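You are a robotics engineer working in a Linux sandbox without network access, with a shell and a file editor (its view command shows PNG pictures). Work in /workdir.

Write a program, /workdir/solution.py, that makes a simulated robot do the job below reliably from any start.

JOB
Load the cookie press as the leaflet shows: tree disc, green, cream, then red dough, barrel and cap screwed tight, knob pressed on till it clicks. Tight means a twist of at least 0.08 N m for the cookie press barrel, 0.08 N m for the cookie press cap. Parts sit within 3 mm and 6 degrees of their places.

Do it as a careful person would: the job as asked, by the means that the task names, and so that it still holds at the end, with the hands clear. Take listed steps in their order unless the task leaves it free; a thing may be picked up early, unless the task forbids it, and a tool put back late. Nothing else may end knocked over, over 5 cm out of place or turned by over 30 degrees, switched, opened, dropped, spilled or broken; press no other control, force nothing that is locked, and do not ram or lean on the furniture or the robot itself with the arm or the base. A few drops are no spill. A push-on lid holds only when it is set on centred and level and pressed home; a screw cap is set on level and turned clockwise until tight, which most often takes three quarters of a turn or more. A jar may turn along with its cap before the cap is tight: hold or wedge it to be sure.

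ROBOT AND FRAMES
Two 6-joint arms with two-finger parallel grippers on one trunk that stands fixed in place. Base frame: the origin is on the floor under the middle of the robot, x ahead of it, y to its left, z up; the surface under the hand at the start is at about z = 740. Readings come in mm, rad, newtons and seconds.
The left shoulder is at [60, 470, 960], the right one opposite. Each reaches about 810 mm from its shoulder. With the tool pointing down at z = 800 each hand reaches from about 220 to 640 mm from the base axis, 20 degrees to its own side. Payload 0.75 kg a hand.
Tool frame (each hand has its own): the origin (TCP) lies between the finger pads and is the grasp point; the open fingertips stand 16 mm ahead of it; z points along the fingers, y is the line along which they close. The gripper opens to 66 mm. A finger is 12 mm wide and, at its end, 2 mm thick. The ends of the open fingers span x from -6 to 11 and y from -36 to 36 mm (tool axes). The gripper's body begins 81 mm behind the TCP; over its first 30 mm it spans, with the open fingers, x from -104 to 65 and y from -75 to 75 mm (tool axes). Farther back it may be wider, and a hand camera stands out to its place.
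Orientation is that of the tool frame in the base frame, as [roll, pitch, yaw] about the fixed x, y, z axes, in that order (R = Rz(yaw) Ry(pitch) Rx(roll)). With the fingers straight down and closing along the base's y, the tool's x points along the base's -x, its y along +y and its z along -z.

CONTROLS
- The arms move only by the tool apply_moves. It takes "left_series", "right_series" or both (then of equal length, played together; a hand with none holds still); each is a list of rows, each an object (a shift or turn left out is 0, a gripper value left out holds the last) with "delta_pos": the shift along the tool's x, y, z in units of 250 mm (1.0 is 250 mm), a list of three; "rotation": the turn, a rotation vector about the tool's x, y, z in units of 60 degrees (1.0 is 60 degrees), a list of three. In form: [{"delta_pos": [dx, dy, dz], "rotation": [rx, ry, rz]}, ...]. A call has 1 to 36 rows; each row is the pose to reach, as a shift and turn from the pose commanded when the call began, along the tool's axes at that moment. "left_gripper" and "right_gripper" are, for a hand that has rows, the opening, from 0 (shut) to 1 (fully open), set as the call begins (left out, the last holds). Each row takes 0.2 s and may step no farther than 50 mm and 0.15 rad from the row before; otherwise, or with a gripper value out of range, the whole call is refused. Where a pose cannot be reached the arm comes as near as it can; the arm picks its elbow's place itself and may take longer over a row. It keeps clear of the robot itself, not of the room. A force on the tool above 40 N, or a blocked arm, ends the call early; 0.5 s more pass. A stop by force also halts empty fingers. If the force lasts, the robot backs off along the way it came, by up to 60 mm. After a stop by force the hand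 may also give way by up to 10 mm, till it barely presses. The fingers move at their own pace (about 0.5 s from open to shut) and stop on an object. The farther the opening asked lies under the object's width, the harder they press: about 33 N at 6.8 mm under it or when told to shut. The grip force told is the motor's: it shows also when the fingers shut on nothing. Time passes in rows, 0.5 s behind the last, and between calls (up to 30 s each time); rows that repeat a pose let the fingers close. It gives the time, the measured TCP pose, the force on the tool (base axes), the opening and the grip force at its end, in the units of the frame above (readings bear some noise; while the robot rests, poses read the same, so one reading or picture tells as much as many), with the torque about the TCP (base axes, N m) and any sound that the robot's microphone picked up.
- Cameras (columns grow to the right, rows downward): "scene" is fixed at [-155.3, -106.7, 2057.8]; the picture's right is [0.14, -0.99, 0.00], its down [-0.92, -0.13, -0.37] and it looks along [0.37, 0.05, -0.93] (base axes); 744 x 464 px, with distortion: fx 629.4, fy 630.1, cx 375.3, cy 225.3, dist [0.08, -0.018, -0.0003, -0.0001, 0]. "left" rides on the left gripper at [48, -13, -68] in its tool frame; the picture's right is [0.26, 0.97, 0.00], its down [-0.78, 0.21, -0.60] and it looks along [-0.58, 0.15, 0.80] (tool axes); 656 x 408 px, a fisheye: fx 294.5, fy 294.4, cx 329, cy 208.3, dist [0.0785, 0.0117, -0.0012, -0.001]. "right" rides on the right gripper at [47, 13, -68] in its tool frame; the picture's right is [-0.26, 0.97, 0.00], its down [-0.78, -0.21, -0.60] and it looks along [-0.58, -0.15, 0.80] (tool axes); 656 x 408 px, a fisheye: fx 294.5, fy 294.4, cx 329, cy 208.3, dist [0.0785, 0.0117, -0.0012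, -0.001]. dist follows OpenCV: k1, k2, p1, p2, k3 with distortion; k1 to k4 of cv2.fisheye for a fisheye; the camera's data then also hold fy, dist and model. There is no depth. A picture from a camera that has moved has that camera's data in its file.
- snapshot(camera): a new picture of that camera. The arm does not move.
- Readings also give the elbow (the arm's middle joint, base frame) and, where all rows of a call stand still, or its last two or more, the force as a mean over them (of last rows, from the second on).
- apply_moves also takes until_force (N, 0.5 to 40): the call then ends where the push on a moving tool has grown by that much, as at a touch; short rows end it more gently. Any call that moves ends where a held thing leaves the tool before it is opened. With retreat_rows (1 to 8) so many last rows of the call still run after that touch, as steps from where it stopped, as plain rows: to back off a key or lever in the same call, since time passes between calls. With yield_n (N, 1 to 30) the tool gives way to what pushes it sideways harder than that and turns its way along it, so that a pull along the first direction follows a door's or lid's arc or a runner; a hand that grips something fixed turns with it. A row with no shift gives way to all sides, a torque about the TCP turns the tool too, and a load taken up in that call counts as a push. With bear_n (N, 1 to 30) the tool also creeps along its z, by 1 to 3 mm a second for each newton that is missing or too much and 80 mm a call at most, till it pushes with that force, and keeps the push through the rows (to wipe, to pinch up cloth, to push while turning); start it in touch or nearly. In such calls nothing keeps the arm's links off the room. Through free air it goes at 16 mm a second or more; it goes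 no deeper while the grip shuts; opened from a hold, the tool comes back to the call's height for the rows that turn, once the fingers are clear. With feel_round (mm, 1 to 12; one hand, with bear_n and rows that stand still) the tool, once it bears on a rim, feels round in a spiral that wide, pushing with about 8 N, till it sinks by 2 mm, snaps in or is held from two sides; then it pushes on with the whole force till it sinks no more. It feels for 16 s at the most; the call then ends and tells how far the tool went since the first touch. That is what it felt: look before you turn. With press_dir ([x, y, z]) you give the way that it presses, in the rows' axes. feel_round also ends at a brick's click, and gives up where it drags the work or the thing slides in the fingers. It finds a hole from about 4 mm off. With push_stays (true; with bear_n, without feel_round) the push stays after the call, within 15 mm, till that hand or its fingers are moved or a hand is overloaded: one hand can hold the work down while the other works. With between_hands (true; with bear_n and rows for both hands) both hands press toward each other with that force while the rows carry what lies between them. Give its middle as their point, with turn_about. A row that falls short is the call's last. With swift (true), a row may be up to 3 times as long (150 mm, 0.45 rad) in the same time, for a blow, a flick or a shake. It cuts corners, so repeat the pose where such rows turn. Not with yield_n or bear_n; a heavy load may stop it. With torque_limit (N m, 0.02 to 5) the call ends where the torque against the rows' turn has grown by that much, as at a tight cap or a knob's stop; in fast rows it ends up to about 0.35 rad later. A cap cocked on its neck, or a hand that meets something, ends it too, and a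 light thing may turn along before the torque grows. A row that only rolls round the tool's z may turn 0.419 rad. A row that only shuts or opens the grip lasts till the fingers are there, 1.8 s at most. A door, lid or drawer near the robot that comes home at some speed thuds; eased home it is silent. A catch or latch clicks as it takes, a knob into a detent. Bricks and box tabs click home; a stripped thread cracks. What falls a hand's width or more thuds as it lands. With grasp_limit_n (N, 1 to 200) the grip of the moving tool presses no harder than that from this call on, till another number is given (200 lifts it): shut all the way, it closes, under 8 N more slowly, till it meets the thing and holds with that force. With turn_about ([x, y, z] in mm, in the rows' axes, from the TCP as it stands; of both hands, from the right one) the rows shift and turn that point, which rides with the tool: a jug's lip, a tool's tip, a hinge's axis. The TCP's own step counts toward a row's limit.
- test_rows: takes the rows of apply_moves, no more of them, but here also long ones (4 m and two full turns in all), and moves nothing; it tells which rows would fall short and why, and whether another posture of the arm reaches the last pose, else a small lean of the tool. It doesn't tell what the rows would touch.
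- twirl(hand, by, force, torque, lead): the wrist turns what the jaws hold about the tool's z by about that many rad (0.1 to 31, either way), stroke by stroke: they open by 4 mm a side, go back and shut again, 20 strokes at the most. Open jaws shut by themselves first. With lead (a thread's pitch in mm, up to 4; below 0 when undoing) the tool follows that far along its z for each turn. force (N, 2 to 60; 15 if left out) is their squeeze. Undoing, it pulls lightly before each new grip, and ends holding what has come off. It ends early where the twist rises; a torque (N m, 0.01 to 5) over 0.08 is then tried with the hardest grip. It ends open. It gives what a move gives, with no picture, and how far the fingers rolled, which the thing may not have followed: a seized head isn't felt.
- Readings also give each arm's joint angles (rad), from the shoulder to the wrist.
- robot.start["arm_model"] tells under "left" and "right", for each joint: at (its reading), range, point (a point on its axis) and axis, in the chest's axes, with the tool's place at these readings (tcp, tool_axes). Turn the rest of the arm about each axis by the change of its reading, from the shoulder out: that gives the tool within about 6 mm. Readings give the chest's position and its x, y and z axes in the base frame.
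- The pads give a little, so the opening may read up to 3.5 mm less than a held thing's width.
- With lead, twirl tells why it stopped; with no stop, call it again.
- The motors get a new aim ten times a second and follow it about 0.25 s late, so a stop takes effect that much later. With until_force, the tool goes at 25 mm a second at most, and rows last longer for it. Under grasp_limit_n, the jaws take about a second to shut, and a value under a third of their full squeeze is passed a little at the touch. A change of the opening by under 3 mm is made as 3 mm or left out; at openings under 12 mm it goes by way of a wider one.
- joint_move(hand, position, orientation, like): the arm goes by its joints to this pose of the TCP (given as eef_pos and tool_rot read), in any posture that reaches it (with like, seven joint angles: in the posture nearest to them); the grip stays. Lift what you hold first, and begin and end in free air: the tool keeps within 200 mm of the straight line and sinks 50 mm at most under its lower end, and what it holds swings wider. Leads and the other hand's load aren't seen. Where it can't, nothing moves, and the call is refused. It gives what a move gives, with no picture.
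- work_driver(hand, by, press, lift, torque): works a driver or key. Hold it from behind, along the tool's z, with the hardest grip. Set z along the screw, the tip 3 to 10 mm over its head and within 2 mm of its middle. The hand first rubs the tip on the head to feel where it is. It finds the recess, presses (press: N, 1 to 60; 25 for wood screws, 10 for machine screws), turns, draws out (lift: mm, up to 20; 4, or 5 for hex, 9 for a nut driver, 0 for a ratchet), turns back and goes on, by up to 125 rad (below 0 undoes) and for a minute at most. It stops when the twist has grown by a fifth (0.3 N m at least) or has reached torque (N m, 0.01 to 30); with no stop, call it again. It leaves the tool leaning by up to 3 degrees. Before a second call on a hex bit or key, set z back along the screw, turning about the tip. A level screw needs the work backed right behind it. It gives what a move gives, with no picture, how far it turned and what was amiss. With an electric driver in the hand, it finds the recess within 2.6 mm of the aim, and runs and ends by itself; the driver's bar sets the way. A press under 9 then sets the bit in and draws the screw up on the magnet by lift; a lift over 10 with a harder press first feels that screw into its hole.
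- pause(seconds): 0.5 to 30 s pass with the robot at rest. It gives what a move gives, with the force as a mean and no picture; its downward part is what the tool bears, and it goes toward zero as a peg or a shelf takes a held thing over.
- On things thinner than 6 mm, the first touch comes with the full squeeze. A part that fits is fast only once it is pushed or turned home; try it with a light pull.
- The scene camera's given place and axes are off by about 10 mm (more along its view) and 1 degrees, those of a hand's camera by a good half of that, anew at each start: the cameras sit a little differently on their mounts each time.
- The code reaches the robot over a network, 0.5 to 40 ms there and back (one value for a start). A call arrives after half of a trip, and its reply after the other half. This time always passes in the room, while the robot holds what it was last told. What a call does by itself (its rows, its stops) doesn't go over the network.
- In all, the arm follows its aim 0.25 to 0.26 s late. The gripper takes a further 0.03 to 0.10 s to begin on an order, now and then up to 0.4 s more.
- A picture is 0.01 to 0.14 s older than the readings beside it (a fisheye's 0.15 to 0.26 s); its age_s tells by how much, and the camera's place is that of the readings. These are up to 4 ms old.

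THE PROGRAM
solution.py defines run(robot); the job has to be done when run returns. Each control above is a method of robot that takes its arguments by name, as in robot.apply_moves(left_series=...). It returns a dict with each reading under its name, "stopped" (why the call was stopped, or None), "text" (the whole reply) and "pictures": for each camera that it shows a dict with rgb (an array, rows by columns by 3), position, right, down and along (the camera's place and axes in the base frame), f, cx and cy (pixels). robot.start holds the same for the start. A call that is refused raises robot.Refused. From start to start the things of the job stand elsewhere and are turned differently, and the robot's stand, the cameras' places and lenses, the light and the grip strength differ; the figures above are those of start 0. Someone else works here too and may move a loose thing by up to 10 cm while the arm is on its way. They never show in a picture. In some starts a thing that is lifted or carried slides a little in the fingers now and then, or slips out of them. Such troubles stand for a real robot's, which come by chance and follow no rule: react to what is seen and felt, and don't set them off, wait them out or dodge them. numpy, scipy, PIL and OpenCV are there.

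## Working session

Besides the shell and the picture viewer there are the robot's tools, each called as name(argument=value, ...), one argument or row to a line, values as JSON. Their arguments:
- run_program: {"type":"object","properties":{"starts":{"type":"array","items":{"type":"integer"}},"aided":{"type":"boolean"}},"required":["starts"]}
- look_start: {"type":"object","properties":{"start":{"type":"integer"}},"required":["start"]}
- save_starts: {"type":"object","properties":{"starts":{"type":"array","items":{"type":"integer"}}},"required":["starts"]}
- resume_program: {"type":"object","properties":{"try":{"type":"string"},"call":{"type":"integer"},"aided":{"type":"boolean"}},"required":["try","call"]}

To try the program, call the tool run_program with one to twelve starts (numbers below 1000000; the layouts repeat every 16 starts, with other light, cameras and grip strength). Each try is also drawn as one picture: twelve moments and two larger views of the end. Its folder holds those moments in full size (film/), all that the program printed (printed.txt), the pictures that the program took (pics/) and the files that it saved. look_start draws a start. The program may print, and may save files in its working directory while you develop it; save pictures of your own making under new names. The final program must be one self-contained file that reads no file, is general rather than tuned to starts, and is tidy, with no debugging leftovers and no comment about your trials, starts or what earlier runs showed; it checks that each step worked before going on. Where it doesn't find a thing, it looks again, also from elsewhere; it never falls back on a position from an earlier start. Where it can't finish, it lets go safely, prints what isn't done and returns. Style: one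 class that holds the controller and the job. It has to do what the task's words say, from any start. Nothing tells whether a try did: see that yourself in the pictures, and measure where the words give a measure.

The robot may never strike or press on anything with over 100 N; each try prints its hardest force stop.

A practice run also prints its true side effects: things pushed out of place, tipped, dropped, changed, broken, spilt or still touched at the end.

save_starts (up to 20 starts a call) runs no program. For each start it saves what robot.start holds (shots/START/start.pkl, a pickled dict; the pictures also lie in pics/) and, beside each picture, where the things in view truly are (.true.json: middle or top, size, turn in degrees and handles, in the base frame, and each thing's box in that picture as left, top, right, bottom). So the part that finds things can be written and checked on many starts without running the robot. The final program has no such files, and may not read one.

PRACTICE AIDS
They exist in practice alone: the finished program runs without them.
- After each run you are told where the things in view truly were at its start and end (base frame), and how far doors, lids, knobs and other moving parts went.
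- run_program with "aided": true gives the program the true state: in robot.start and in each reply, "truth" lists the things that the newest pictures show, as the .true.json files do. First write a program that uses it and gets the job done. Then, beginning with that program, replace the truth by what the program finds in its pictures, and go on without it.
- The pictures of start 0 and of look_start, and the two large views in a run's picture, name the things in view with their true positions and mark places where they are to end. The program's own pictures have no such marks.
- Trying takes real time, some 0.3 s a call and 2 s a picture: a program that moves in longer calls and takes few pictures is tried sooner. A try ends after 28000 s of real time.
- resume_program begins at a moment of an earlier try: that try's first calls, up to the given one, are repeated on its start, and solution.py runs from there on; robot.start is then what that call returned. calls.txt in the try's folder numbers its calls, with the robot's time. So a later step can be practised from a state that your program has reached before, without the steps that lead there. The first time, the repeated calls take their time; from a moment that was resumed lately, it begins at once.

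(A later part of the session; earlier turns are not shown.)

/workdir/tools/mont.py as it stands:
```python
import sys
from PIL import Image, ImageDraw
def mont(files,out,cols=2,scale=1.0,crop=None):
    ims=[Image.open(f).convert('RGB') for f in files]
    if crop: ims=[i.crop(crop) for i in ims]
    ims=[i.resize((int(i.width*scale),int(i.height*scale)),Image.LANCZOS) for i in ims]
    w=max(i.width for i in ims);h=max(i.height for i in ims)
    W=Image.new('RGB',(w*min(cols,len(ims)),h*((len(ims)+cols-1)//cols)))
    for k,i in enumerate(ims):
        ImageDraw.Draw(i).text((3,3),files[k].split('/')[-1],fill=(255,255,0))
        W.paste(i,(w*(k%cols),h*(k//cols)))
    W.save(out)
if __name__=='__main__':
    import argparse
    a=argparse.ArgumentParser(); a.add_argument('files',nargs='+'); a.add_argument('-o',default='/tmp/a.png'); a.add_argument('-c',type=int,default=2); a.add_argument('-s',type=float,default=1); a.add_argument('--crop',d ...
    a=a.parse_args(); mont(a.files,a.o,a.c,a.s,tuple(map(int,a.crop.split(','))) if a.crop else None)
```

run_program(
  starts=[2,6,15,11],
  aided=true,
)

```text
start 2: the program ran to its end; ended at 48 s after 46 calls; force stops 0; side effects: none; picture: runs/007_start2/film.png
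truly, at the start (base frame, mm): cookie press foot middle [488.0, 27.0, 764.0], turned -141.0 degrees; tree disc middle [330.0, 312.0, 761.0], turned -50.0 degrees; chilled green dough middle [430.0, -345.0, 760.0], turned -175.0 degrees; chilled cream dough middle [433.0, -201.0, 764.0], turned -13.0 degrees; chilled red dough middle [239.0, -252.0, 764.0], turned -160.0 degrees; cookie press plunger middle [513.0, 231.0, 800.0], turned -108.0 degrees; cookie press barrel middle [534.0, 161.0, 772.0], turned -122.0 degrees; cookie press cap middle [540.0, -262.0, 763.0], turned -151.0 degrees; cookie press knob middle [402.0, 398.0, 764.0], turned 15.0 degrees; flower disc middle [330.0, 227.0, 761.0], turned -50.0 degrees; blue work board middle [400.0, 67.0, 750.0], turned -90.0 degrees; star disc middle [330.0, 397.0, 761.0], turned -50.0 degrees; cookie press leaflet middle [738.0, 69.0, 873.0], turned -79.0 degrees
truly, at the end (base frame, mm): cookie press foot middle [488.0, 27.0, 764.0], turned -141.0 degrees; tree disc middle [330.0, 312.0, 761.0], turned -50.0 degrees; chilled green dough middle [430.0, -345.0, 760.0], turned -175.0 degrees; chilled cream dough middle [433.0, -201.0, 764.0], turned -13.0 degrees; chilled red dough middle [239.0, -252.0, 764.0], turned -160.0 degrees; cookie press plunger middle [513.0, 231.0, 800.0], turned -108.0 degrees; cookie press barrel middle [534.0, 161.0, 772.0], turned -122.0 degrees; cookie press cap middle [540.0, -262.0, 763.0], turned -151.0 degrees; cookie press knob middle [402.0, 398.0, 764.0], turned 15.0 degrees; star disc middle [330.0, 397.0, 761.0], turned -50.0 degrees; flower disc middle [330.0, 227.0, 761.0], turned -50.0 degrees
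left [ 0.37298772 -0.36760391  2.01032372 -0.          1.49887285  0.37298772]
left [ 0.41205973 -0.02171764  1.74444828 -0.08433466  1.23631771  0.43246514]
left [ 0.81063417  0.29712718  1.3859128  -0.06365381  1.26846555  0.82379815]
left [ 1.07685496  0.2903557   1.28242022 -0.          1.56881673  1.07685496]
left [ 0.96495933  0.12636857  1.65401184 -0.06626899  1.01657565 -0.50996398]
left [ 0.55951959 -0.01763486  1.84791832 -0.02929563  0.91215224 -2.52723556]
left [ 0.47266296  0.02313623  1.74813438 -0.01794905  1.27184464  1.97710413]
right [ 0.37298772 -0.36760391  2.01032372  0.          1.49887285  0.37298772]
right [ 0.41205973 -0.02171764  1.74444828 -0.08433466  1.23631771  0.43246514]
right [ 0.81063417  0.29712718  1.3859128  -0.06365381  1.26846555  0.82379815]
right [1.07685496 0.2903557  1.28242022 0.         1.56881673 1.07685496]
right [ 0.96495933  0.12636857  1.65401184 -0.06626899  1.01657565 -0.50996398]
right [ 0.55951959 -0.01763486  1.84791832 -0.02929563  0.91215224 -2.52723556]
right [ 0.47266296  0.02313623  1.74813438 -0.01794905  1.27184464  1.97710413]

start 6: the program ran to its end; ended at 47 s after 46 calls; force stops 0; side effects: none; picture: runs/007_start6/film.png
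truly, at the start (base frame, mm): cookie press foot middle [556.0, -15.0, 764.0], turned -56.0 degrees; tree disc middle [481.0, 259.0, 761.0], turned -50.0 degrees; chilled green dough middle [396.0, -372.0, 764.0], turned 73.0 degrees; chilled cream dough middle [577.0, -272.0, 764.0], turned -4.0 degrees; chilled red dough middle [452.0, -105.0, 764.0], turned 127.0 degrees; cookie press plunger middle [611.0, -184.0, 800.0], turned 151.0 degrees; cookie press barrel middle [668.0, 265.0, 772.0], turned -1.0 degrees; cookie press cap middle [608.0, -339.0, 763.0], turned -86.0 degrees; cookie press knob middle [625.0, 351.0, 764.0], turned 96.0 degrees; flower disc middle [480.0, 174.0, 761.0], turned -50.0 degrees; star disc middle [481.0, 344.0, 761.0], turned -50.0 degrees; blue work board middle [549.0, 14.0, 750.0], turned -90.0 degrees
truly, at the end (base frame, mm): cookie press foot middle [556.0, -15.0, 764.0], turned -56.0 degrees; tree disc middle [481.0, 259.0, 761.0], turned -50.0 degrees; chilled green dough middle [396.0, -372.0, 764.0], turned 73.0 degrees; chilled cream dough middle [577.0, -272.0, 764.0], turned -4.0 degrees; chilled red dough middle [452.0, -105.0, 764.0], turned 127.0 degrees; cookie press plunger middle [611.0, -184.0, 800.0], turned 151.0 degrees; cookie press barrel middle [668.0, 265.0, 772.0], turned -1.0 degrees; cookie press cap middle [608.0, -339.0, 763.0], turned -86.0 degrees; cookie press knob middle [625.0, 351.0, 764.0], turned 96.0 degrees; star disc middle [481.0, 344.0, 761.0], turned -50.0 degrees
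left [ 0.37298772 -0.36760391  2.01032372 -0.          1.49887285  0.37298772]
left [ 0.41205973 -0.02171764  1.74444828 -0.08433466  1.23631771  0.43246514]
left [ 0.81063417  0.29712718  1.3859128  -0.06365381  1.26846555  0.82379815]
left [ 1.07685496  0.2903557   1.28242022 -0.          1.56881673  1.07685496]
left [ 0.96495933  0.12636857  1.65401184 -0.06626899  1.01657565 -0.50996398]
left [ 0.55951959 -0.01763486  1.84791832 -0.02929563  0.91215224 -2.52723556]
left [ 0.47266296  0.02313623  1.74813438 -0.01794905  1.27184464  1.97710413]
right [ 0.37298772 -0.36760391  2.01032372  0.          1.49887285  0.37298772]
right [ 0.41205973 -0.02171764  1.74444828 -0.08433466  1.23631771  0.43246514]
right [ 0.81063417  0.29712718  1.3859128  -0.06365381  1.26846555  0.82379815]
right [1.07685496 0.2903557  1.28242022 0.         1.56881673 1.07685496]
right [ 0.96495933  0.12636857  1.65401184 -0.06626899  1.01657565 -0.50996398]
right [ 0.55951959 -0.01763486  1.84791832 -0.02929563  0.91215224 -2.52723556]
right [ 0.47266296  0.02313623  1.74813438 -0.01794905  1.27184464  1.97710413]

start 15: the program ran to its end; ended at 48 s after 46 calls; force stops 0; side effects: none; picture: runs/007_start15/film.png
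truly, at the start (base frame, mm): cookie press foot middle [394.0, 41.0, 764.0], turned 158.0 degrees; tree disc middle [335.0, 295.0, 761.0], turned -50.0 degrees; chilled green dough middle [283.0, 82.0, 764.0], turned 51.0 degrees; chilled cream dough middle [376.0, -65.0, 764.0], turned 6.0 degrees; chilled red dough middle [210.0, -142.0, 758.0], turned 89.0 degrees; cookie press plunger middle [517.0, 85.0, 800.0], turned -69.0 degrees; cookie press barrel middle [525.0, 206.0, 772.0], turned -156.0 degrees; cookie press cap middle [490.0, -67.0, 763.0], turned 88.0 degrees; cookie press knob middle [535.0, 360.0, 764.0], turned -174.0 degrees; star disc middle [335.0, 380.0, 761.0], turned -50.0 degrees; blue work board middle [405.0, 50.0, 750.0], turned -90.0 degrees; flower disc middle [335.0, 210.0, 761.0], turned -50.0 degrees; cookie press leaflet middle [719.0, 78.0, 873.0], turned -85.0 degrees
truly, at the end (base frame, mm): cookie press foot middle [394.0, 41.0, 764.0], turned 158.0 degrees; tree disc middle [335.0, 295.0, 761.0], turned -50.0 degrees; chilled green dough middle [283.0, 82.0, 764.0], turned 51.0 degrees; chilled cream dough middle [376.0, -65.0, 764.0], turned 6.0 degrees; chilled red dough middle [210.0, -142.0, 758.0], turned 89.0 degrees; cookie press plunger middle [517.0, 85.0, 800.0], turned -69.0 degrees; cookie press barrel middle [525.0, 206.0, 772.0], turned -156.0 degrees; cookie press cap middle [490.0, -67.0, 763.0], turned 88.0 degrees; cookie press knob middle [535.0, 360.0, 764.0], turned -174.0 degrees; star disc middle [335.0, 380.0, 761.0], turned -50.0 degrees; flower disc middle [335.0, 210.0, 761.0], turned -50.0 degrees
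left [ 0.37298772 -0.36760391  2.01032372 -0.          1.49887285  0.37298772]
left [ 0.41205973 -0.02171764  1.74444828 -0.08433466  1.23631771  0.43246514]
left [ 0.81063417  0.29712718  1.3859128  -0.06365381  1.26846555  0.82379815]
left [ 1.07685496  0.2903557   1.28242022 -0.          1.56881673  1.07685496]
left [ 0.96495933  0.12636857  1.65401184 -0.06626899  1.01657565 -0.50996398]
left [ 0.55951959 -0.01763486  1.84791832 -0.02929563  0.91215224 -2.52723556]
left [ 0.47266296  0.02313623  1.74813438 -0.01794905  1.27184464  1.97710413]
right [ 0.37298772 -0.36760391  2.01032372  0.          1.49887285  0.37298772]
right [ 0.41205973 -0.02171764  1.74444828 -0.08433466  1.23631771  0.43246514]
right [ 0.81063417  0.29712718  1.3859128  -0.06365381  1.26846555  0.82379815]
right [1.07685496 0.2903557  1.28242022 0.         1.56881673 1.07685496]
right [ 0.96495933  0.12636857  1.65401184 -0.06626899  1.01657565 -0.50996398]
right [ 0.55951959 -0.01763486  1.84791832 -0.02929563  0.91215224 -2.52723556]
right [ 0.47266296  0.02313623  1.74813438 -0.01794905  1.27184464  1.97710413]

start 11: the program ran to its end; ended at 47 s after 46 calls; force stops 0; side effects: none; picture: runs/007_start11/film.png
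truly, at the start (base frame, mm): cookie press foot middle [333.0, 47.0, 764.0], turned 103.0 degrees; tree disc middle [285.0, 245.0, 761.0], turned -50.0 degrees; chilled green dough middle [344.0, -299.0, 764.0], turned -24.0 degrees; chilled cream dough middle [236.0, -2.0, 764.0], turned 25.0 degrees; chilled red dough middle [340.0, -90.0, 764.0], turned -118.0 degrees; cookie press plunger middle [419.0, -351.0, 800.0], turned 86.0 degrees; cookie press barrel middle [499.0, 69.0, 772.0], turned 160.0 degrees; cookie press cap middle [494.0, -77.0, 763.0], turned 118.0 degrees; cookie press knob middle [470.0, 356.0, 764.0], turned -177.0 degrees; blue work board middle [355.0, 0.0, 750.0], turned -90.0 degrees; flower disc middle [285.0, 160.0, 761.0], turned -50.0 degrees; star disc middle [285.0, 330.0, 761.0], turned -50.0 degrees; cookie press leaflet middle [662.0, 54.0, 873.0], turned -87.0 degrees
truly, at the end (base frame, mm): cookie press foot middle [333.0, 47.0, 764.0], turned 103.0 degrees; tree disc middle [285.0, 245.0, 761.0], turned -50.0 degrees; chilled green dough middle [344.0, -299.0, 764.0], turned -24.0 degrees; chilled cream dough middle [236.0, -2.0, 764.0], turned 25.0 degrees; chilled red dough middle [340.0, -90.0, 764.0], turned -118.0 degrees; cookie press plunger middle [419.0, -351.0, 800.0], turned 86.0 degrees; cookie press barrel middle [499.0, 69.0, 772.0], turned 160.0 degrees; cookie press cap middle [494.0, -77.0, 763.0], turned 118.0 degrees; cookie press knob middle [470.0, 356.0, 764.0], turned -177.0 degrees; star disc middle [285.0, 330.0, 761.0], turned -50.0 degrees; flower disc middle [285.0, 160.0, 761.0], turned -50.0 degrees
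left [ 0.37298772 -0.36760391  2.01032372 -0.          1.49887285  0.37298772]
left [ 0.41205973 -0.02171764  1.74444828 -0.08433466  1.23631771  0.43246514]
left [ 0.81063417  0.29712718  1.3859128  -0.06365381  1.26846555  0.82379815]
left [ 1.07685496  0.2903557   1.28242022 -0.          1.56881673  1.07685496]
left [ 0.96495933  0.12636857  1.65401184 -0.06626899  1.01657565 -0.50996398]
left [ 0.55951959 -0.01763486  1.84791832 -0.02929563  0.91215224 -2.52723556]
left [ 0.47266296  0.02313623  1.74813438 -0.01794905  1.27184464  1.97710413]
right [ 0.37298772 -0.36760391  2.01032372  0.          1.49887285  0.37298772]
right [ 0.41205973 -0.02171764  1.74444828 -0.08433466  1.23631771  0.43246514]
right [ 0.81063417  0.29712718  1.3859128  -0.06365381  1.26846555  0.82379815]
right [1.07685496 0.2903557  1.28242022 0.         1.56881673 1.07685496]
right [ 0.96495933  0.12636857  1.65401184 -0.06626899  1.01657565 -0.50996398]
right [ 0.55951959 -0.01763486  1.84791832 -0.02929563  0.91215224 -2.52723556]
right [ 0.47266296  0.02313623  1.74813438 -0.01794905  1.27184464  1.97710413]
```

```bash
cd /workdir; ls runs; R=$(ls -d runs/*start15 | tail -1); cat $R/printed.txt; python3 tools/mont.py $(ls $R/pics/*.png | grep -v 000_) -s 0.6 -c 4
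```

```text
002_start0
004_start16
005_start16
006_start3
007_start11
007_start15
007_start2
007_start6
left [ 0.37298772 -0.36760391  2.01032372 -0.          1.49887285  0.37298772]
left [ 0.41205973 -0.02171764  1.74444828 -0.08433466  1.23631771  0.43246514]
left [ 0.81063417  0.29712718  1.3859128  -0.06365381  1.26846555  0.82379815]
left [ 1.07685496  0.2903557   1.28242022 -0.          1.56881673  1.07685496]
left [ 0.96495933  0.12636857  1.65401184 -0.06626899  1.01657565 -0.50996398]
left [ 0.55951959 -0.01763486  1.84791832 -0.02929563  0.91215224 -2.52723556]
left [ 0.47266296  0.02313623  1.74813438 -0.01794905  1.27184464  1.97710413]
right [ 0.37298772 -0.36760391  2.01032372  0.          1.49887285  0.37298772]
right [ 0.41205973 -0.02171764  1.74444828 -0.08433466  1.23631771  0.43246514]
right [ 0.81063417  0.29712718  1.3859128  -0.06365381  1.26846555  0.82379815]
right [1.07685496 0.2903557  1.28242022 0.         1.56881673 1.07685496]
right [ 0.96495933  0.12636857  1.65401184 -0.06626899  1.01657565 -0.50996398]
right [ 0.55951959 -0.01763486  1.84791832 -0.02929563  0.91215224 -2.52723556]
right [ 0.47266296  0.02313623  1.74813438 -0.01794905  1.27184464  1.97710413]
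```

View /tmp/a.png

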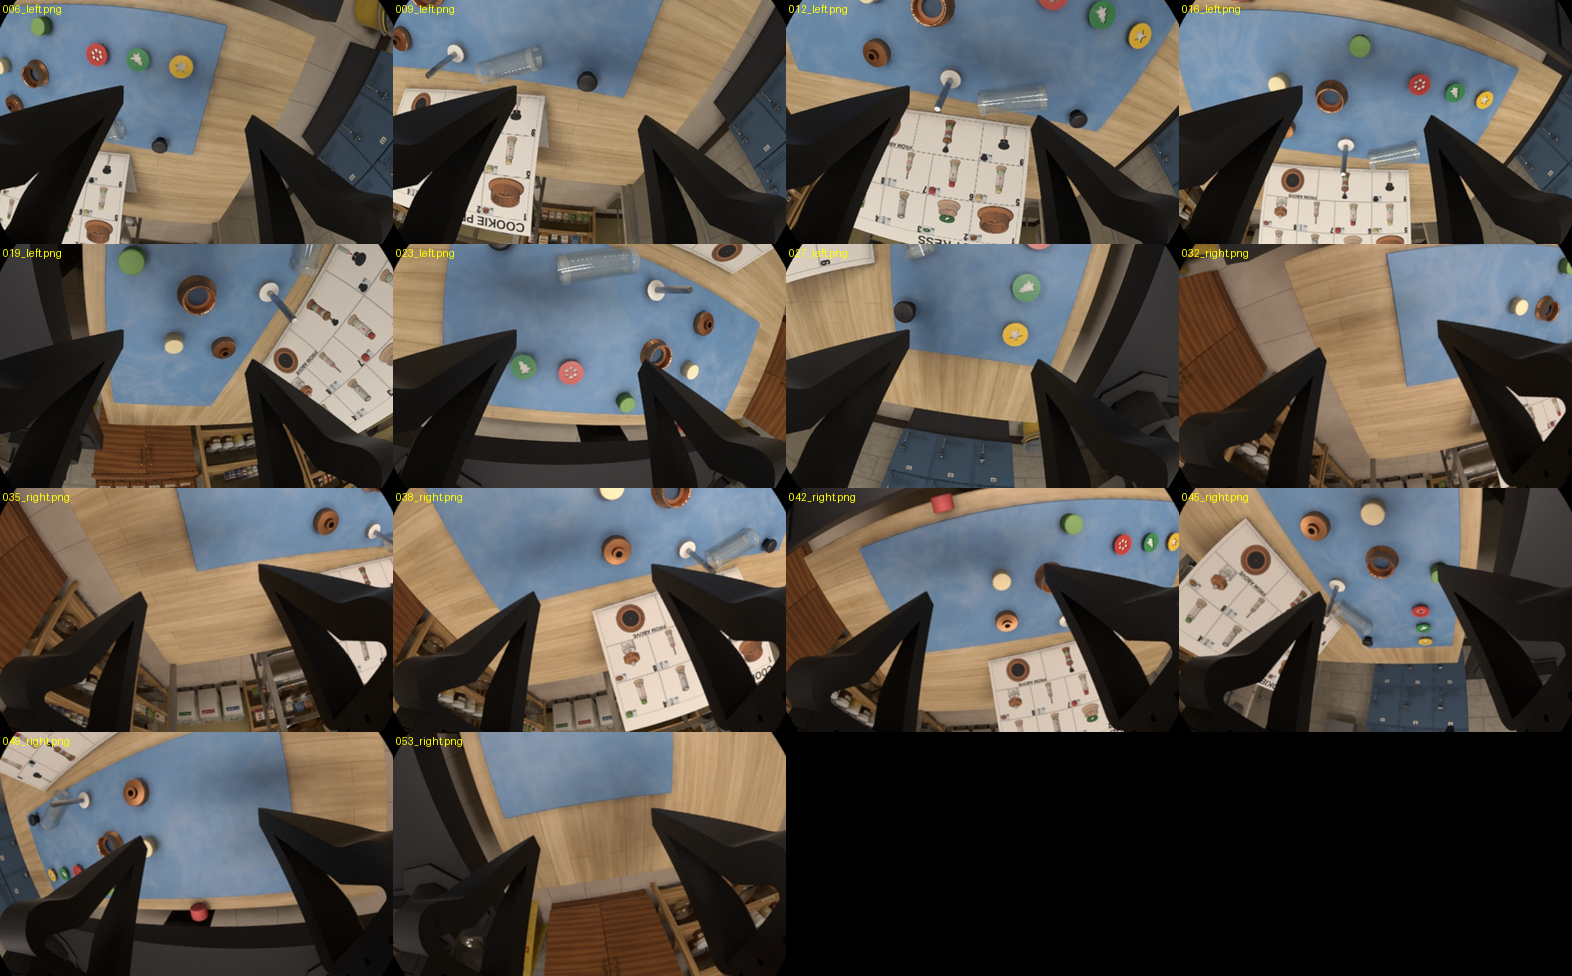

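```bash
cd /workdir; ls; cat kin.py; cat exp.py; cat solution.py
```

```text
__pycache__
ba.pkl
exp.py
fing.pkl
kin.py
pics
runs
shapes.py
shots
solution.py
start0
tools
views.pkl
vis.py
import numpy as np
from scipy.spatial.transform import Rotation as Rot
SIDE={'left':-1.0,'right':1.0}
LO=np.array([-3.054,-1.815,0.035,-3.054,-1.8326,-3.054]); HI=np.array([3.054,1.2217,3.1067,3.054,2.199,3.054])
def rz(a): c,s=np.cos(a),np.sin(a); return np.array([[c,-s,0],[s,c,0],[0,0,1.]])
def ry(a): c,s=np.cos(a),np.sin(a); return np.array([[c,0,s],[0,1.,0],[-s,0,c]])
def rx(a): c,s=np.cos(a),np.sin(a); return np.array([[1.,0,0],[0,c,-s],[0,s,c]])
def fk(h,q,full=False):
    s=SIDE[h]; S=np.array([60,-470*s,960.])
    R1=rz(s*q[0]); R2=R1@ry(q[1]); E=S+R2@[59.55,0,300]; R3=R2@ry(q[2]); W=E+R3@[0,0,300]
    R4=R3@rz(s*q[3]); R5=R4@ry(q[4]); R=R5@rz(s*q[5]); p=W+R@[0,0,199.8]
    if full:
        ax=np.array([s*R1[:,2],R1[:,1],R1[:,1],s*R3[:,2],R4[:,1],s*R[:,2]]); pt=np.array([S,S,E,W,W,W])
        J=np.vstack([np.cross(ax,p-pt).T,ax.T])
        return p,R,J
    return p,R
def ik(h,p,R,like=None):
    s=SIDE[h]; S=np.array([60,-470*s,960.]); w=p-R[:,2]*199.8-S
    q0=s*np.arctan2(w[1],w[0]); r=np.hypot(w[0],w[1]); d=np.hypot(r,w[2]); a=np.hypot(59.55,300); off=np.arctan2(59.55,300)
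    c=(d*d-a*a-300**2)/(2*a*300)
    if abs(c)>1: return None
    b=np.arccos(c); q2=b+off
    q1=np.arctan2(r,w[2])-np.arctan2(300*np.sin(b),a+300*np.cos(b))-off
    M=(rz(s*q0)@ry(q1+q2)).T@R
    q4=np.arccos(np.clip(M[2,2],-1,1)); q3=np.arctan2(M[1,2],M[0,2]); q5=np.arctan2(M[2,1],-M[2,0])
    wr=lambda x:(x+np.pi)%(2*np.pi)-np.pi
    c=[np.array([q0,q1,q2,s*q3,q4,s*q5]),np.array([q0,q1,q2,wr(s*q3+np.pi),-q4,wr(s*q5+np.pi)])]
    if like is None: like=np.array([0,0,0,0,1,0.])
    return min(c,key=lambda q:np.abs(q-like)[3:].sum())
def q6(r,h): return np.delete(np.array(r[h+'_joint angles'],float),2)
def pose(r,h): return np.array(r[h+'_eef_pos'],float), Rot.from_euler('xyz',r[h+'_tool_rot']).as_matrix()
def down(yaw=0): return rz(yaw)@np.diag([-1.,1,-1])
def tool(az,tilt,roll=0):
    "tool leaning by tilt so that the fingers point toward azimuth az; roll 0: camera below/near side, pi: camera above"
    return rz(az)@ry(-tilt)@np.diag([-1.,1,-1])@rz(roll)
import numpy as np,pickle
from kin import *
class X:
    def __init__(s,robot):
        s.robot=robot; s.r=robot.start; s.cmd={h:pose(s.r,h) for h in SIDE}; s.log=[]; s.shots=[]
    def jm(s,h,p,R,like=None):
        kw={} if like is None else dict(like=list(np.insert(like,2,0)))
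        s.r=s.robot.joint_move(hand=h,position=list(map(float,p)),orientation=list(Rot.from_matrix(R).as_euler('xyz')),**kw)
        s.cmd[h]=(np.array(p,float),R); s.rec(h,'jm')
    def rec(s,h,tag): s.log.append((h,tag,s.cmd[h],{k:v for k,v in s.r.items() if k not in('pictures','arm_model')}))
    def path(s,h,poses,grip=None,hold=0,tag='',**kw):
        poses=list(poses)+[poses[-1]]*hold
        for i in range(0,len(poses),36):
            p0,R0=s.cmd[h]; ch=poses[i:i+36]
            rows=[dict(delta_pos=list(R0.T@(p-p0)/250),rotation=list(Rot.from_matrix(R0.T@R).as_rotvec()/np.radians(60))) for p,R in ch]
            a={h+'_series':rows}
            if grip is not None: a[h+'_gripper']=grip
            s.r=s.robot.apply_moves(**a,**kw); s.cmd[h]=ch[-1]
            if s.r['stopped']: print('STOP',s.r['stopped']); break
        s.rec(h,tag)
    def move(s,h,p,R=None,step=30,**kw):
        p0,R0=s.cmd[h]; R=R0 if R is None else R
        d=np.array(p,float)-p0; w=Rot.from_matrix(R0.T@R).as_rotvec()
        n=int(max(1,np.ceil(np.linalg.norm(d)/step),np.ceil(np.linalg.norm(w)/0.12)))
        s.path(h,[(p0+d*(i+1)/n,R0@Rot.from_rotvec(w*(i+1)/n).as_matrix()) for i in range(n)],**kw)
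    def jmove(s,h,q,**kw):
        q0=ik(h,*s.cmd[h],like=q6(s.r,h)); n=int(max(1,np.ceil(np.abs(q-q0).sum()/0.1)))
        s.path(h,[fk(h,q0+(q-q0)*(i+1)/n) for i in range(n)],**kw)
    def snap(s,h,tag=''):
        r=s.robot.snapshot(camera=h); s.shots.append(dict(cam=h,tag=tag,pic=r['pictures'][h],truth=r.get('truth'),r={k:v for k,v in s.r.items() if k not in('pictures','arm_model')})); return r['pictures'][h]
    def save(s): pickle.dump(dict(log=s.log,shots=s.shots),open('data.pkl','wb'))
import sys; sys.path.insert(0,'/workdir')
from exp import *
def run(robot):
    x=X(robot)
    try:
        for h in SIDE: x.jm(h,[260,-SIDE[h]*480,1040],down(0))
        for h in SIDE:
            s=SIDE[h]
            for px,py,pz,az,tilt,roll in [(290,380,1040,0,0,0),(420,330,1020,0,0.2,0),(400,130,1000,0.5,0.2,-0.5),(270,80,1030,0,0,0),(330,100,1000,0.8,0.35,-0.8+1.5),(420,250,1000,0.5,0.4,2.6),(400,300,1000,0.3,0.1,-1.8)]:
                R=tool(s*az,tilt,-s*roll); p=np.array([px,-s*py,pz]); q=ik(h,p,R); print(h,q)
                try: x.jm(h,p,R,like=q)
                except robot.Refused as e: print(e); continue
                x.r=robot.pause(seconds=0.5); x.snap(h,'survey')
            x.jm(h,[260,-s*480,1040],down(0))
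    finally: x.save()
```

```bash
cd /workdir; cat vis.py; cat shapes.py; cat /tmp/f2.py; ls /tmp/*.py; ls runs shots
```

```text
import numpy as np, cv2
from scipy.spatial.transform import Rotation as Rot
from scipy.ndimage import map_coordinates
def rotv(w): return cv2.Rodrigues(np.asarray(w,float))[0]
class Cam:
    def __init__(s,pic):
        s.rgb=np.asarray(pic['rgb'],np.float32)
        R=np.array([pic['right'],pic['down'],pic['along']],float).T
        u,_,v=np.linalg.svd(R); s.R=u@v; s.t=np.array(pic['position'],float)
        s.f=np.array([pic['f'],pic.get('fy',pic['f'])]); s.c=np.array([pic['cx'],pic['cy']]); s.k=np.array(pic['dist'],float); s.fish=pic['model']=='fisheye'
        s.sm=cv2.GaussianBlur(s.rgb,(0,0),0.7)
    def pix(s,C):
        if s.fish:
            r=np.hypot(C[...,0],C[...,1])+1e-9; th=np.arctan2(r,C[...,2]); t2=th*th; k=s.k
            g=th*(1+t2*(k[0]+t2*(k[1]+t2*(k[2]+t2*k[3]))))/r
            return C[...,:2]*g[...,None]*s.f+s.c
        x=C[...,0]/C[...,2]; y=C[...,1]/C[...,2]; r2=x*x+y*y; k=s.k; g=1+r2*(k[0]+r2*(k[1]+r2*k[4]))
        return np.stack([x*g+2*k[2]*x*y+k[3]*(r2+2*x*x),y*g+k[2]*(r2+2*y*y)+2*k[3]*x*y],-1)*s.f+s.c
    def project(s,P): return s.pix((np.asarray(P,float)-s.t)@s.R)
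    def ray(s,uv):
        m=(np.asarray(uv,float)-s.c)/s.f; d=np.linalg.norm(m,axis=-1)+1e-9; th=d.copy(); k=s.k
        for _ in range(8):
            t2=th*th; th=d/(1+t2*(k[0]+t2*(k[1]+t2*(k[2]+t2*k[3]))))
        return np.concatenate([m*(np.sin(th)/d)[...,None],np.cos(th)[...,None]],-1)@s.R.T
    def sample(s,uv,img=None):
        return cv2.remap(s.sm if img is None else img,uv[...,0].astype(np.float32),uv[...,1].astype(np.float32),cv2.INTER_LINEAR,borderMode=cv2.BORDER_REPLICATE)
    def inside(s,uv,m=3):
        h,w=s.rgb.shape[:2]
        return (uv[:,0]>m)&(uv[:,0]<w-1-m)&(uv[:,1]>m)&(uv[:,1]<h-1-m)&(np.linalg.norm(uv-s.c,axis=1)<335-m)
def edges(cam,uv,n,L,sig=None):
    "best edge offset along normals n; returns offset,strength"
    ts=np.arange(-L-1,L+1.01,0.5); S=cam.sample(uv[:,None]+ts[None,:,None]*n[:,None])
    G=np.linalg.norm(S[:,4:]-S[:,:-4],axis=2)/2; t=ts[2:-2]
    pk=(G[:,1:-1]>=G[:,:-2])&(G[:,1:-1]>=G[:,2:])
    sc=np.where(pk,np.sqrt(G[:,1:-1])*np.exp(-0.5*(t[1:-1]/(sig or L*0.6))**2),0)
    i=sc.argmax(1)+1; r=np.arange(len(uv)); a,b,c=G[r,i-1],G[r,i],G[r,i+1]
    return t[i]+0.25*(a-c)/np.minimum(a-2*b+c,-1e-6), np.where(sc.max(1)>0,b,0)
class Shape:
    def __init__(s,prof,crease=()):
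        s.p=np.array(prof,float); s.crease=set(crease); s.h=s.p[:,1].max(); s.r=s.p[:,0].max()
        g=np.zeros((int(s.h*8)+17,int(s.r*8)+17),np.uint8)
        cv2.fillPoly(g,[np.round(np.c_[np.where(s.p[:,0]==0,-2,s.p[:,0])*8,s.p[:,1]*8+8]).astype(np.int32)],1)
        s.grid=cv2.erode(g,np.ones((3,3),np.uint8))>0
    def hidden(s,P,eye):
        d=eye-P; d/=np.linalg.norm(d,axis=1)[:,None]
        Q=P[:,None]+d[:,None]*np.arange(0.7,np.hypot(2*s.r,s.h),0.8)[None,:,None]
        i=np.clip((Q[...,2]*8+8.5).astype(int),0,s.grid.shape[0]-1); j=np.minimum((np.hypot(Q[...,0],Q[...,1])*8+.5).astype(int),s.grid.shape[1]-1)
        return s.grid[i,j].any(1)
    def outline(s,eye,step=2.0,clear=False):
        "rows: vertex a, vertex b, blend, angle, kind(0 crease,1 rim silhouette,2 side)"
        p=s.p; d=np.roll(p,-1,0)-p; ln=np.linalg.norm(d,axis=1); N=np.c_[d[:,1],-d[:,0]]/ln[:,None]
        er=np.hypot(eye[0],eye[1]); ea=np.arctan2(eye[1],eye[0]); out=[]
        for i,(r,z) in enumerate(p):
            j=(i+1)%len(p)
            if r>0:
                a=np.arange(0,2*np.pi,step/r); f=lambda n:n[0]*(er*np.cos(a-ea)-r)+n[1]*(eye[2]-z)>0
                f0,f1=f(N[i-1]),f(N[i]); sil=f0!=f1; k=sil|((f0|f1|clear)&(i in s.crease))
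                out.append(np.c_[np.full((k.sum(),3),[i,i,0]),a[k],sil[k]])
            if abs(N[i,0])>0.05 and r+p[j,0]>0 and ln[i]>step:
                c=(r-N[i,1]*(eye[2]-z)/N[i,0])/max(er,1e-6)
                if abs(c)<1:
                    b=(np.arange(int(ln[i]/step))+.5)/int(ln[i]/step)
                    for sg in (-1,1): out.append(np.c_[np.full((len(b),2),[i,j]),b,np.full((len(b),2),[ea+sg*np.arccos(c),2])])
        o=np.vstack(out); P,T=s.points(o)
        return o if clear else o[~s.hidden(P,eye)]
    def points(s,o,p=None):
        p=s.p if p is None else p
        A,B=p[o[:,0].astype(int)],p[o[:,1].astype(int)]; m=A+(B-A)*o[:,2:3]; c,n=np.cos(o[:,3]),np.sin(o[:,3]); d=B-A
        T=np.where(o[:,4:5]==2,np.c_[d[:,0]*c,d[:,0]*n,d[:,1]],np.c_[-n,c,0*c])
        return np.c_[m[:,0]*c,m[:,0]*n,m[:,1]],T/np.linalg.norm(T,axis=1)[:,None]
def normals(cam,P,T):
    uv=cam.project(P); t=cam.project(P+T*0.1)-uv; t/=np.linalg.norm(t,axis=1)[:,None]+1e-12
    return uv,np.c_[-t[:,1],t[:,0]]
def draw(cam,uvs,scale=2,crop=None):
    im=cv2.resize(cam.rgb.astype(np.uint8),None,fx=scale,fy=scale,interpolation=cv2.INTER_CUBIC)
    for k,uv in enumerate(uvs):
        for u in uv:
            if np.isfinite(u).all() and abs(u).max()<3000: cv2.circle(im,tuple(int(round(v)) for v in ((u+.5)*scale-.5)),1 if scale>2.5 else 0,[(0,255,0),(255,0,255),(255,255,0),(0,255,255),(255,0,0)][k%5],-1)
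    if crop is not None: im=im[max(0,int(crop[1]*scale)):int(crop[3]*scale),max(0,int(crop[0]*scale)):int(crop[2]*scale)]
    return im
def sheet(ims,out,cols=3,size=None):
    if size: ims=[cv2.resize(i,size,interpolation=cv2.INTER_AREA) for i in ims]
    h=max(i.shape[0] for i in ims); w=max(i.shape[1] for i in ims)
    W=np.zeros((h*((len(ims)+cols-1)//cols),w*min(cols,len(ims)),3),np.uint8)
    for k,i in enumerate(ims): W[h*(k//cols):h*(k//cols)+i.shape[0],w*(k%cols):w*(k%cols)+i.shape[1]]=i
    cv2.imwrite(out,W[...,::-1])
from vis import *
def arc(r,z,rad,a0,a1,n=3): return [(r+rad*np.cos(a),z+rad*np.sin(a)) for a in np.radians(np.linspace(a0,a1,n))]
SH=dict(
 foot=Shape([(18,0),(34,0),(34,3),(26.5,10),(26.5,28),(25,28),(23.5,26),(23.5,10),(18,10)],crease=[2,4,7,8]),
 cap=Shape([(23.5,0),(27.5,0),(27.5,18),(11,18),(11,26),(6.5,26),(6.5,15),(23.5,15)],crease=[2,3,4,5]),
 dough=Shape([(0,0),(16.7,0),(18.2,1.5),(18.2,26.5),(16.7,28),(0,28)]),
 disc=Shape([(0,0),(23,0),(23,3),(0,3)]),
 knob=Shape([(0,0),(13,0),(13,15),(17,15),(20,18),(20,25),(18.5,28),(15,29),(0,29)]),
 plunger=Shape([(0,0),(19.2,0),(19.2,10),(6,10),(6,98),(4.5,100),(0,100)],crease=[2,3,5]),
 barrel=Shape([(20,0),(22.6,0),(22.6,125),(20,125)],crease=[1,2]))
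def kind(n):
    for k in SH:
        if k in n: return k
FING=np.array([[8.9,2.03,15.5],[18.5,21.3,-31],[8.9,0.05,15.5],[-0.74,0,15.3],[-17.45,4.55,-31]])
def finger_mask(c,Rt,pt,w,grow=4):
    "c posed in the same frame as the tool (Rt,pt)"
    m=np.zeros(c.rgb.shape[:2],np.uint8)
    for sg in (-1,1):
        for hull in ([[8.9,2,15.5],[8.9,0,15.5],[-.8,0,15.5],[-.8,2,15.5],[20,23,-36],[20,4,-36],[-19,4.5,-36],[-19,23,-36]],[[20,23,-36],[20,4,-36],[-19,4.5,-36],[-19,23,-36],[27,26,-44],[27,5,-44],[27,26,-56],[27,5,-56],[-27,6,-60],[-27,28,-60]]):
            H=np.array(hull,float); i,j=np.triu_indices(len(H),1); H=np.concatenate([H[i]+(H[j]-H[i])*t for t in np.linspace(0,1,6)])
            P=(H+[0,w/2,0])*[1,sg,1]; uv=c.project(P@Rt.T+pt)
            cv2.fillConvexPoly(m,cv2.convexHull(np.clip(uv,-2000,2000).astype(np.int32)),1)
    return cv2.dilate(m,np.ones((2*grow+1,)*2,np.uint8))>0
import sys; sys.path.insert(0,'/workdir')
import pickle,glob; from kin import *; from vis import *
from scipy.optimize import least_squares
from scipy.sparse import lil_matrix
np.set_printoptions(precision=2,suppress=True,linewidth=200)
D=pickle.load(open('runs/005_start16/data.pkl','rb'))
def tcam(pic,r,h):
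    c=Cam(pic); p,R=pose(r,h); c.R=R.T@c.R; c.t=R.T@(c.t-p); return c
views=[];keys=[]
for s in D['shots']:
    if s['tag']=='finger' and s['r'][s['cam']+'_width']>5:
        views.append((tcam(s['pic'],s['r'],s['cam']),s['r'][s['cam']+'_width'],(16,s['cam'])))
for st in [0,1,2,3,4,5,6,7,8,9,10,11,12,13,14,15,18,29,30,31,47]:
    d=pickle.load(open(f'shots/{st}/start.pkl','rb'))
    for h in SIDE: views.append((tcam(d['pictures'][h],d,h),d[h+'_width'],(st,h)))
keys=sorted(set(v[2] for v in views))
# geometry: A top outer tip, K knee, A2 tip top inner, B tip bottom, C bottom inner far
g0=np.array([11,1.72,14,20.3,20.5,-31,11,.3,14,2.1,0,13.5,-13.8,4.2,-31])
def segs(g): A,K,A2,B,C=g.reshape(5,3); return [(K,A,np.linspace(.2,.95,16)),(A2,B,np.linspace(.2,.8,5)),(B,C,np.linspace(.05,.9,16))]
def pts(g,w):
    P=[];T=[]
    for sg in (-1,1):
        for a,b,t in segs(g):
            p=a+(b-a)*t[:,None]; p=p+[0,w/2,0]; P.append(p*[1,sg,1]); T.append(np.tile((b-a)*[1,sg,1],(len(t),1))/np.linalg.norm(b-a)*(sg))
    return np.vstack(P),np.vstack(T)
def proj(c,x,P): return c.pix((P-c.t-x[:3])@(rotv(x[3:]*1e-2)@c.R))
X={k:np.zeros(6) for k in keys}; g=g0.copy()
# coarse
for c,w,k in views:
    if w<60: continue
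    P,T=pts(g,w); best=None
    gr=c.sm.max(2)
    for dz in np.arange(-5,16,2.):
      for dx in np.arange(-9,9.1,1.):
        for dy in np.arange(-9,9.1,1.):
            x=np.array([dx,dy,-dz+5,0,0,0]); uv=proj(c,x,P); t=proj(c,x,P+T*.1)-uv; t/=np.linalg.norm(t,axis=1)[:,None]; n=np.c_[-t[:,1],t[:,0]]
            a=c.sample((uv+n*3)[None],gr)[0]; b=c.sample((uv-n*3)[None],gr)[0]
            sc=abs(np.clip(np.log((b+15)/(a+15)),-1,1).sum())
            if best is None or sc>best[0]: best=(sc,x)
    X[k]=best[1]
    if k[0]==16: print(k,best)
for it,L in enumerate([5,4,3,3,2,2,2]):
    M=[]
    for c,w,k in views:
        P,T=pts(g,w); uv=proj(c,X[k],P); t=proj(c,X[k],P+T*.1)-uv; t/=np.linalg.norm(t,axis=1)[:,None]; n=np.c_[-t[:,1],t[:,0]]
        o,st=edges(c,uv,n,L); ok=c.inside(uv)&(st>8); M.append((uv+n*o[:,None],n,ok))
    def res(v):
        g=v[:15]; r=[]
        for (c,w,k),(m,n,ok) in zip(views,M):
            i=keys.index(k); r.append((((proj(c,v[15+6*i:21+6*i],pts(g,w)[0])-m)*n).sum(1)*ok)/0.4)
        r.append((v[15:].reshape(-1,6)/[3,3,4,.6,.6,.6]).ravel()*0.5); r.append((g-g0)/10); r.append([(g[2]-g[8])/.1,(g[0]-g[6])/.1,(g[5]+31)/.1,(g[14]+31)/.1])
        return np.concatenate(r)
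    v=np.r_[g,np.concatenate([X[k] for k in keys])]
    for _ in range(3):
        r=res(v); J=np.zeros((len(r),len(v)))
        for j in range(15): e=np.zeros(len(v)); e[j]=1e-4; J[:,j]=(res(v+e)-r)/1e-4
        n0=len(M[0][2]); own=np.r_[np.repeat([keys.index(k) for _,_,k in views],n0),np.repeat(np.arange(len(keys)),6)]
        for j in range(6):
            e=np.zeros(len(v)); e[15+j::6]=1e-4; d=(res(v+e)-r)/1e-4; J[np.arange(len(own)),15+6*own+j]=d[:len(own)]
        W=1/(1+(r/1.5)**2); W[len(views)*n0:]=1
        v=v-np.linalg.solve(J.T@(J*W[:,None]),J.T@(W*r))
    g=v[:15]; X={k:v[15+6*i:21+6*i] for i,k in enumerate(keys)}
    print(it,np.median(np.abs(r[:len(views)*n0])),g)
A=np.array([X[k] for k in keys]); print(A.mean(0),A.std(0)); print([int(m[2].sum()) for m in M]); print(np.abs(r[:len(views)*n0]).reshape(len(views),-1).mean(1)); print(A[[k[0]==16 for k in keys]])
for h in SIDE:
    B=np.array([v[0].t+X[v[2]][:3] for v in views if v[2][1]==h]); G=np.array([v[0].t for v in views if v[2][1]==h]);print(h,B.mean(0),B.std(0),G.mean(0),G.std(0),np.corrcoef(B[:,1],G[:,1])[0,1])
sheet([draw(c,[proj(c,X[k],pts(g,w)[0])],2,(100,90,560,408)) for c,w,k in [views[i] for i in (0,3,5,12,15,20)]],'/tmp/a.png',3,size=(690,477))
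pickle.dump((g,X),open('fing.pkl','wb'))
np.set_printoptions(precision=1)
Rr=r[:len(views)*n0].reshape(len(views),-1)*0.4
for i in (0,1,3,4,7,8,11,12,13): print(i,Rr[i][::2])
/tmp/am.py
/tmp/an.py
/tmp/ba.py
/tmp/c.py
/tmp/f.py
/tmp/f2.py
/tmp/o.py
/tmp/sl.py
/tmp/tab.py
/tmp/tab2.py
/tmp/z.py
runs:
002_start0
004_start16
005_start16
006_start3
007_start11
007_start15
007_start2
007_start6

shots:
0
1
10
11
12
13
14
15
16
18
2
29
3
30
31
4
47
5
6
7
8
9
```

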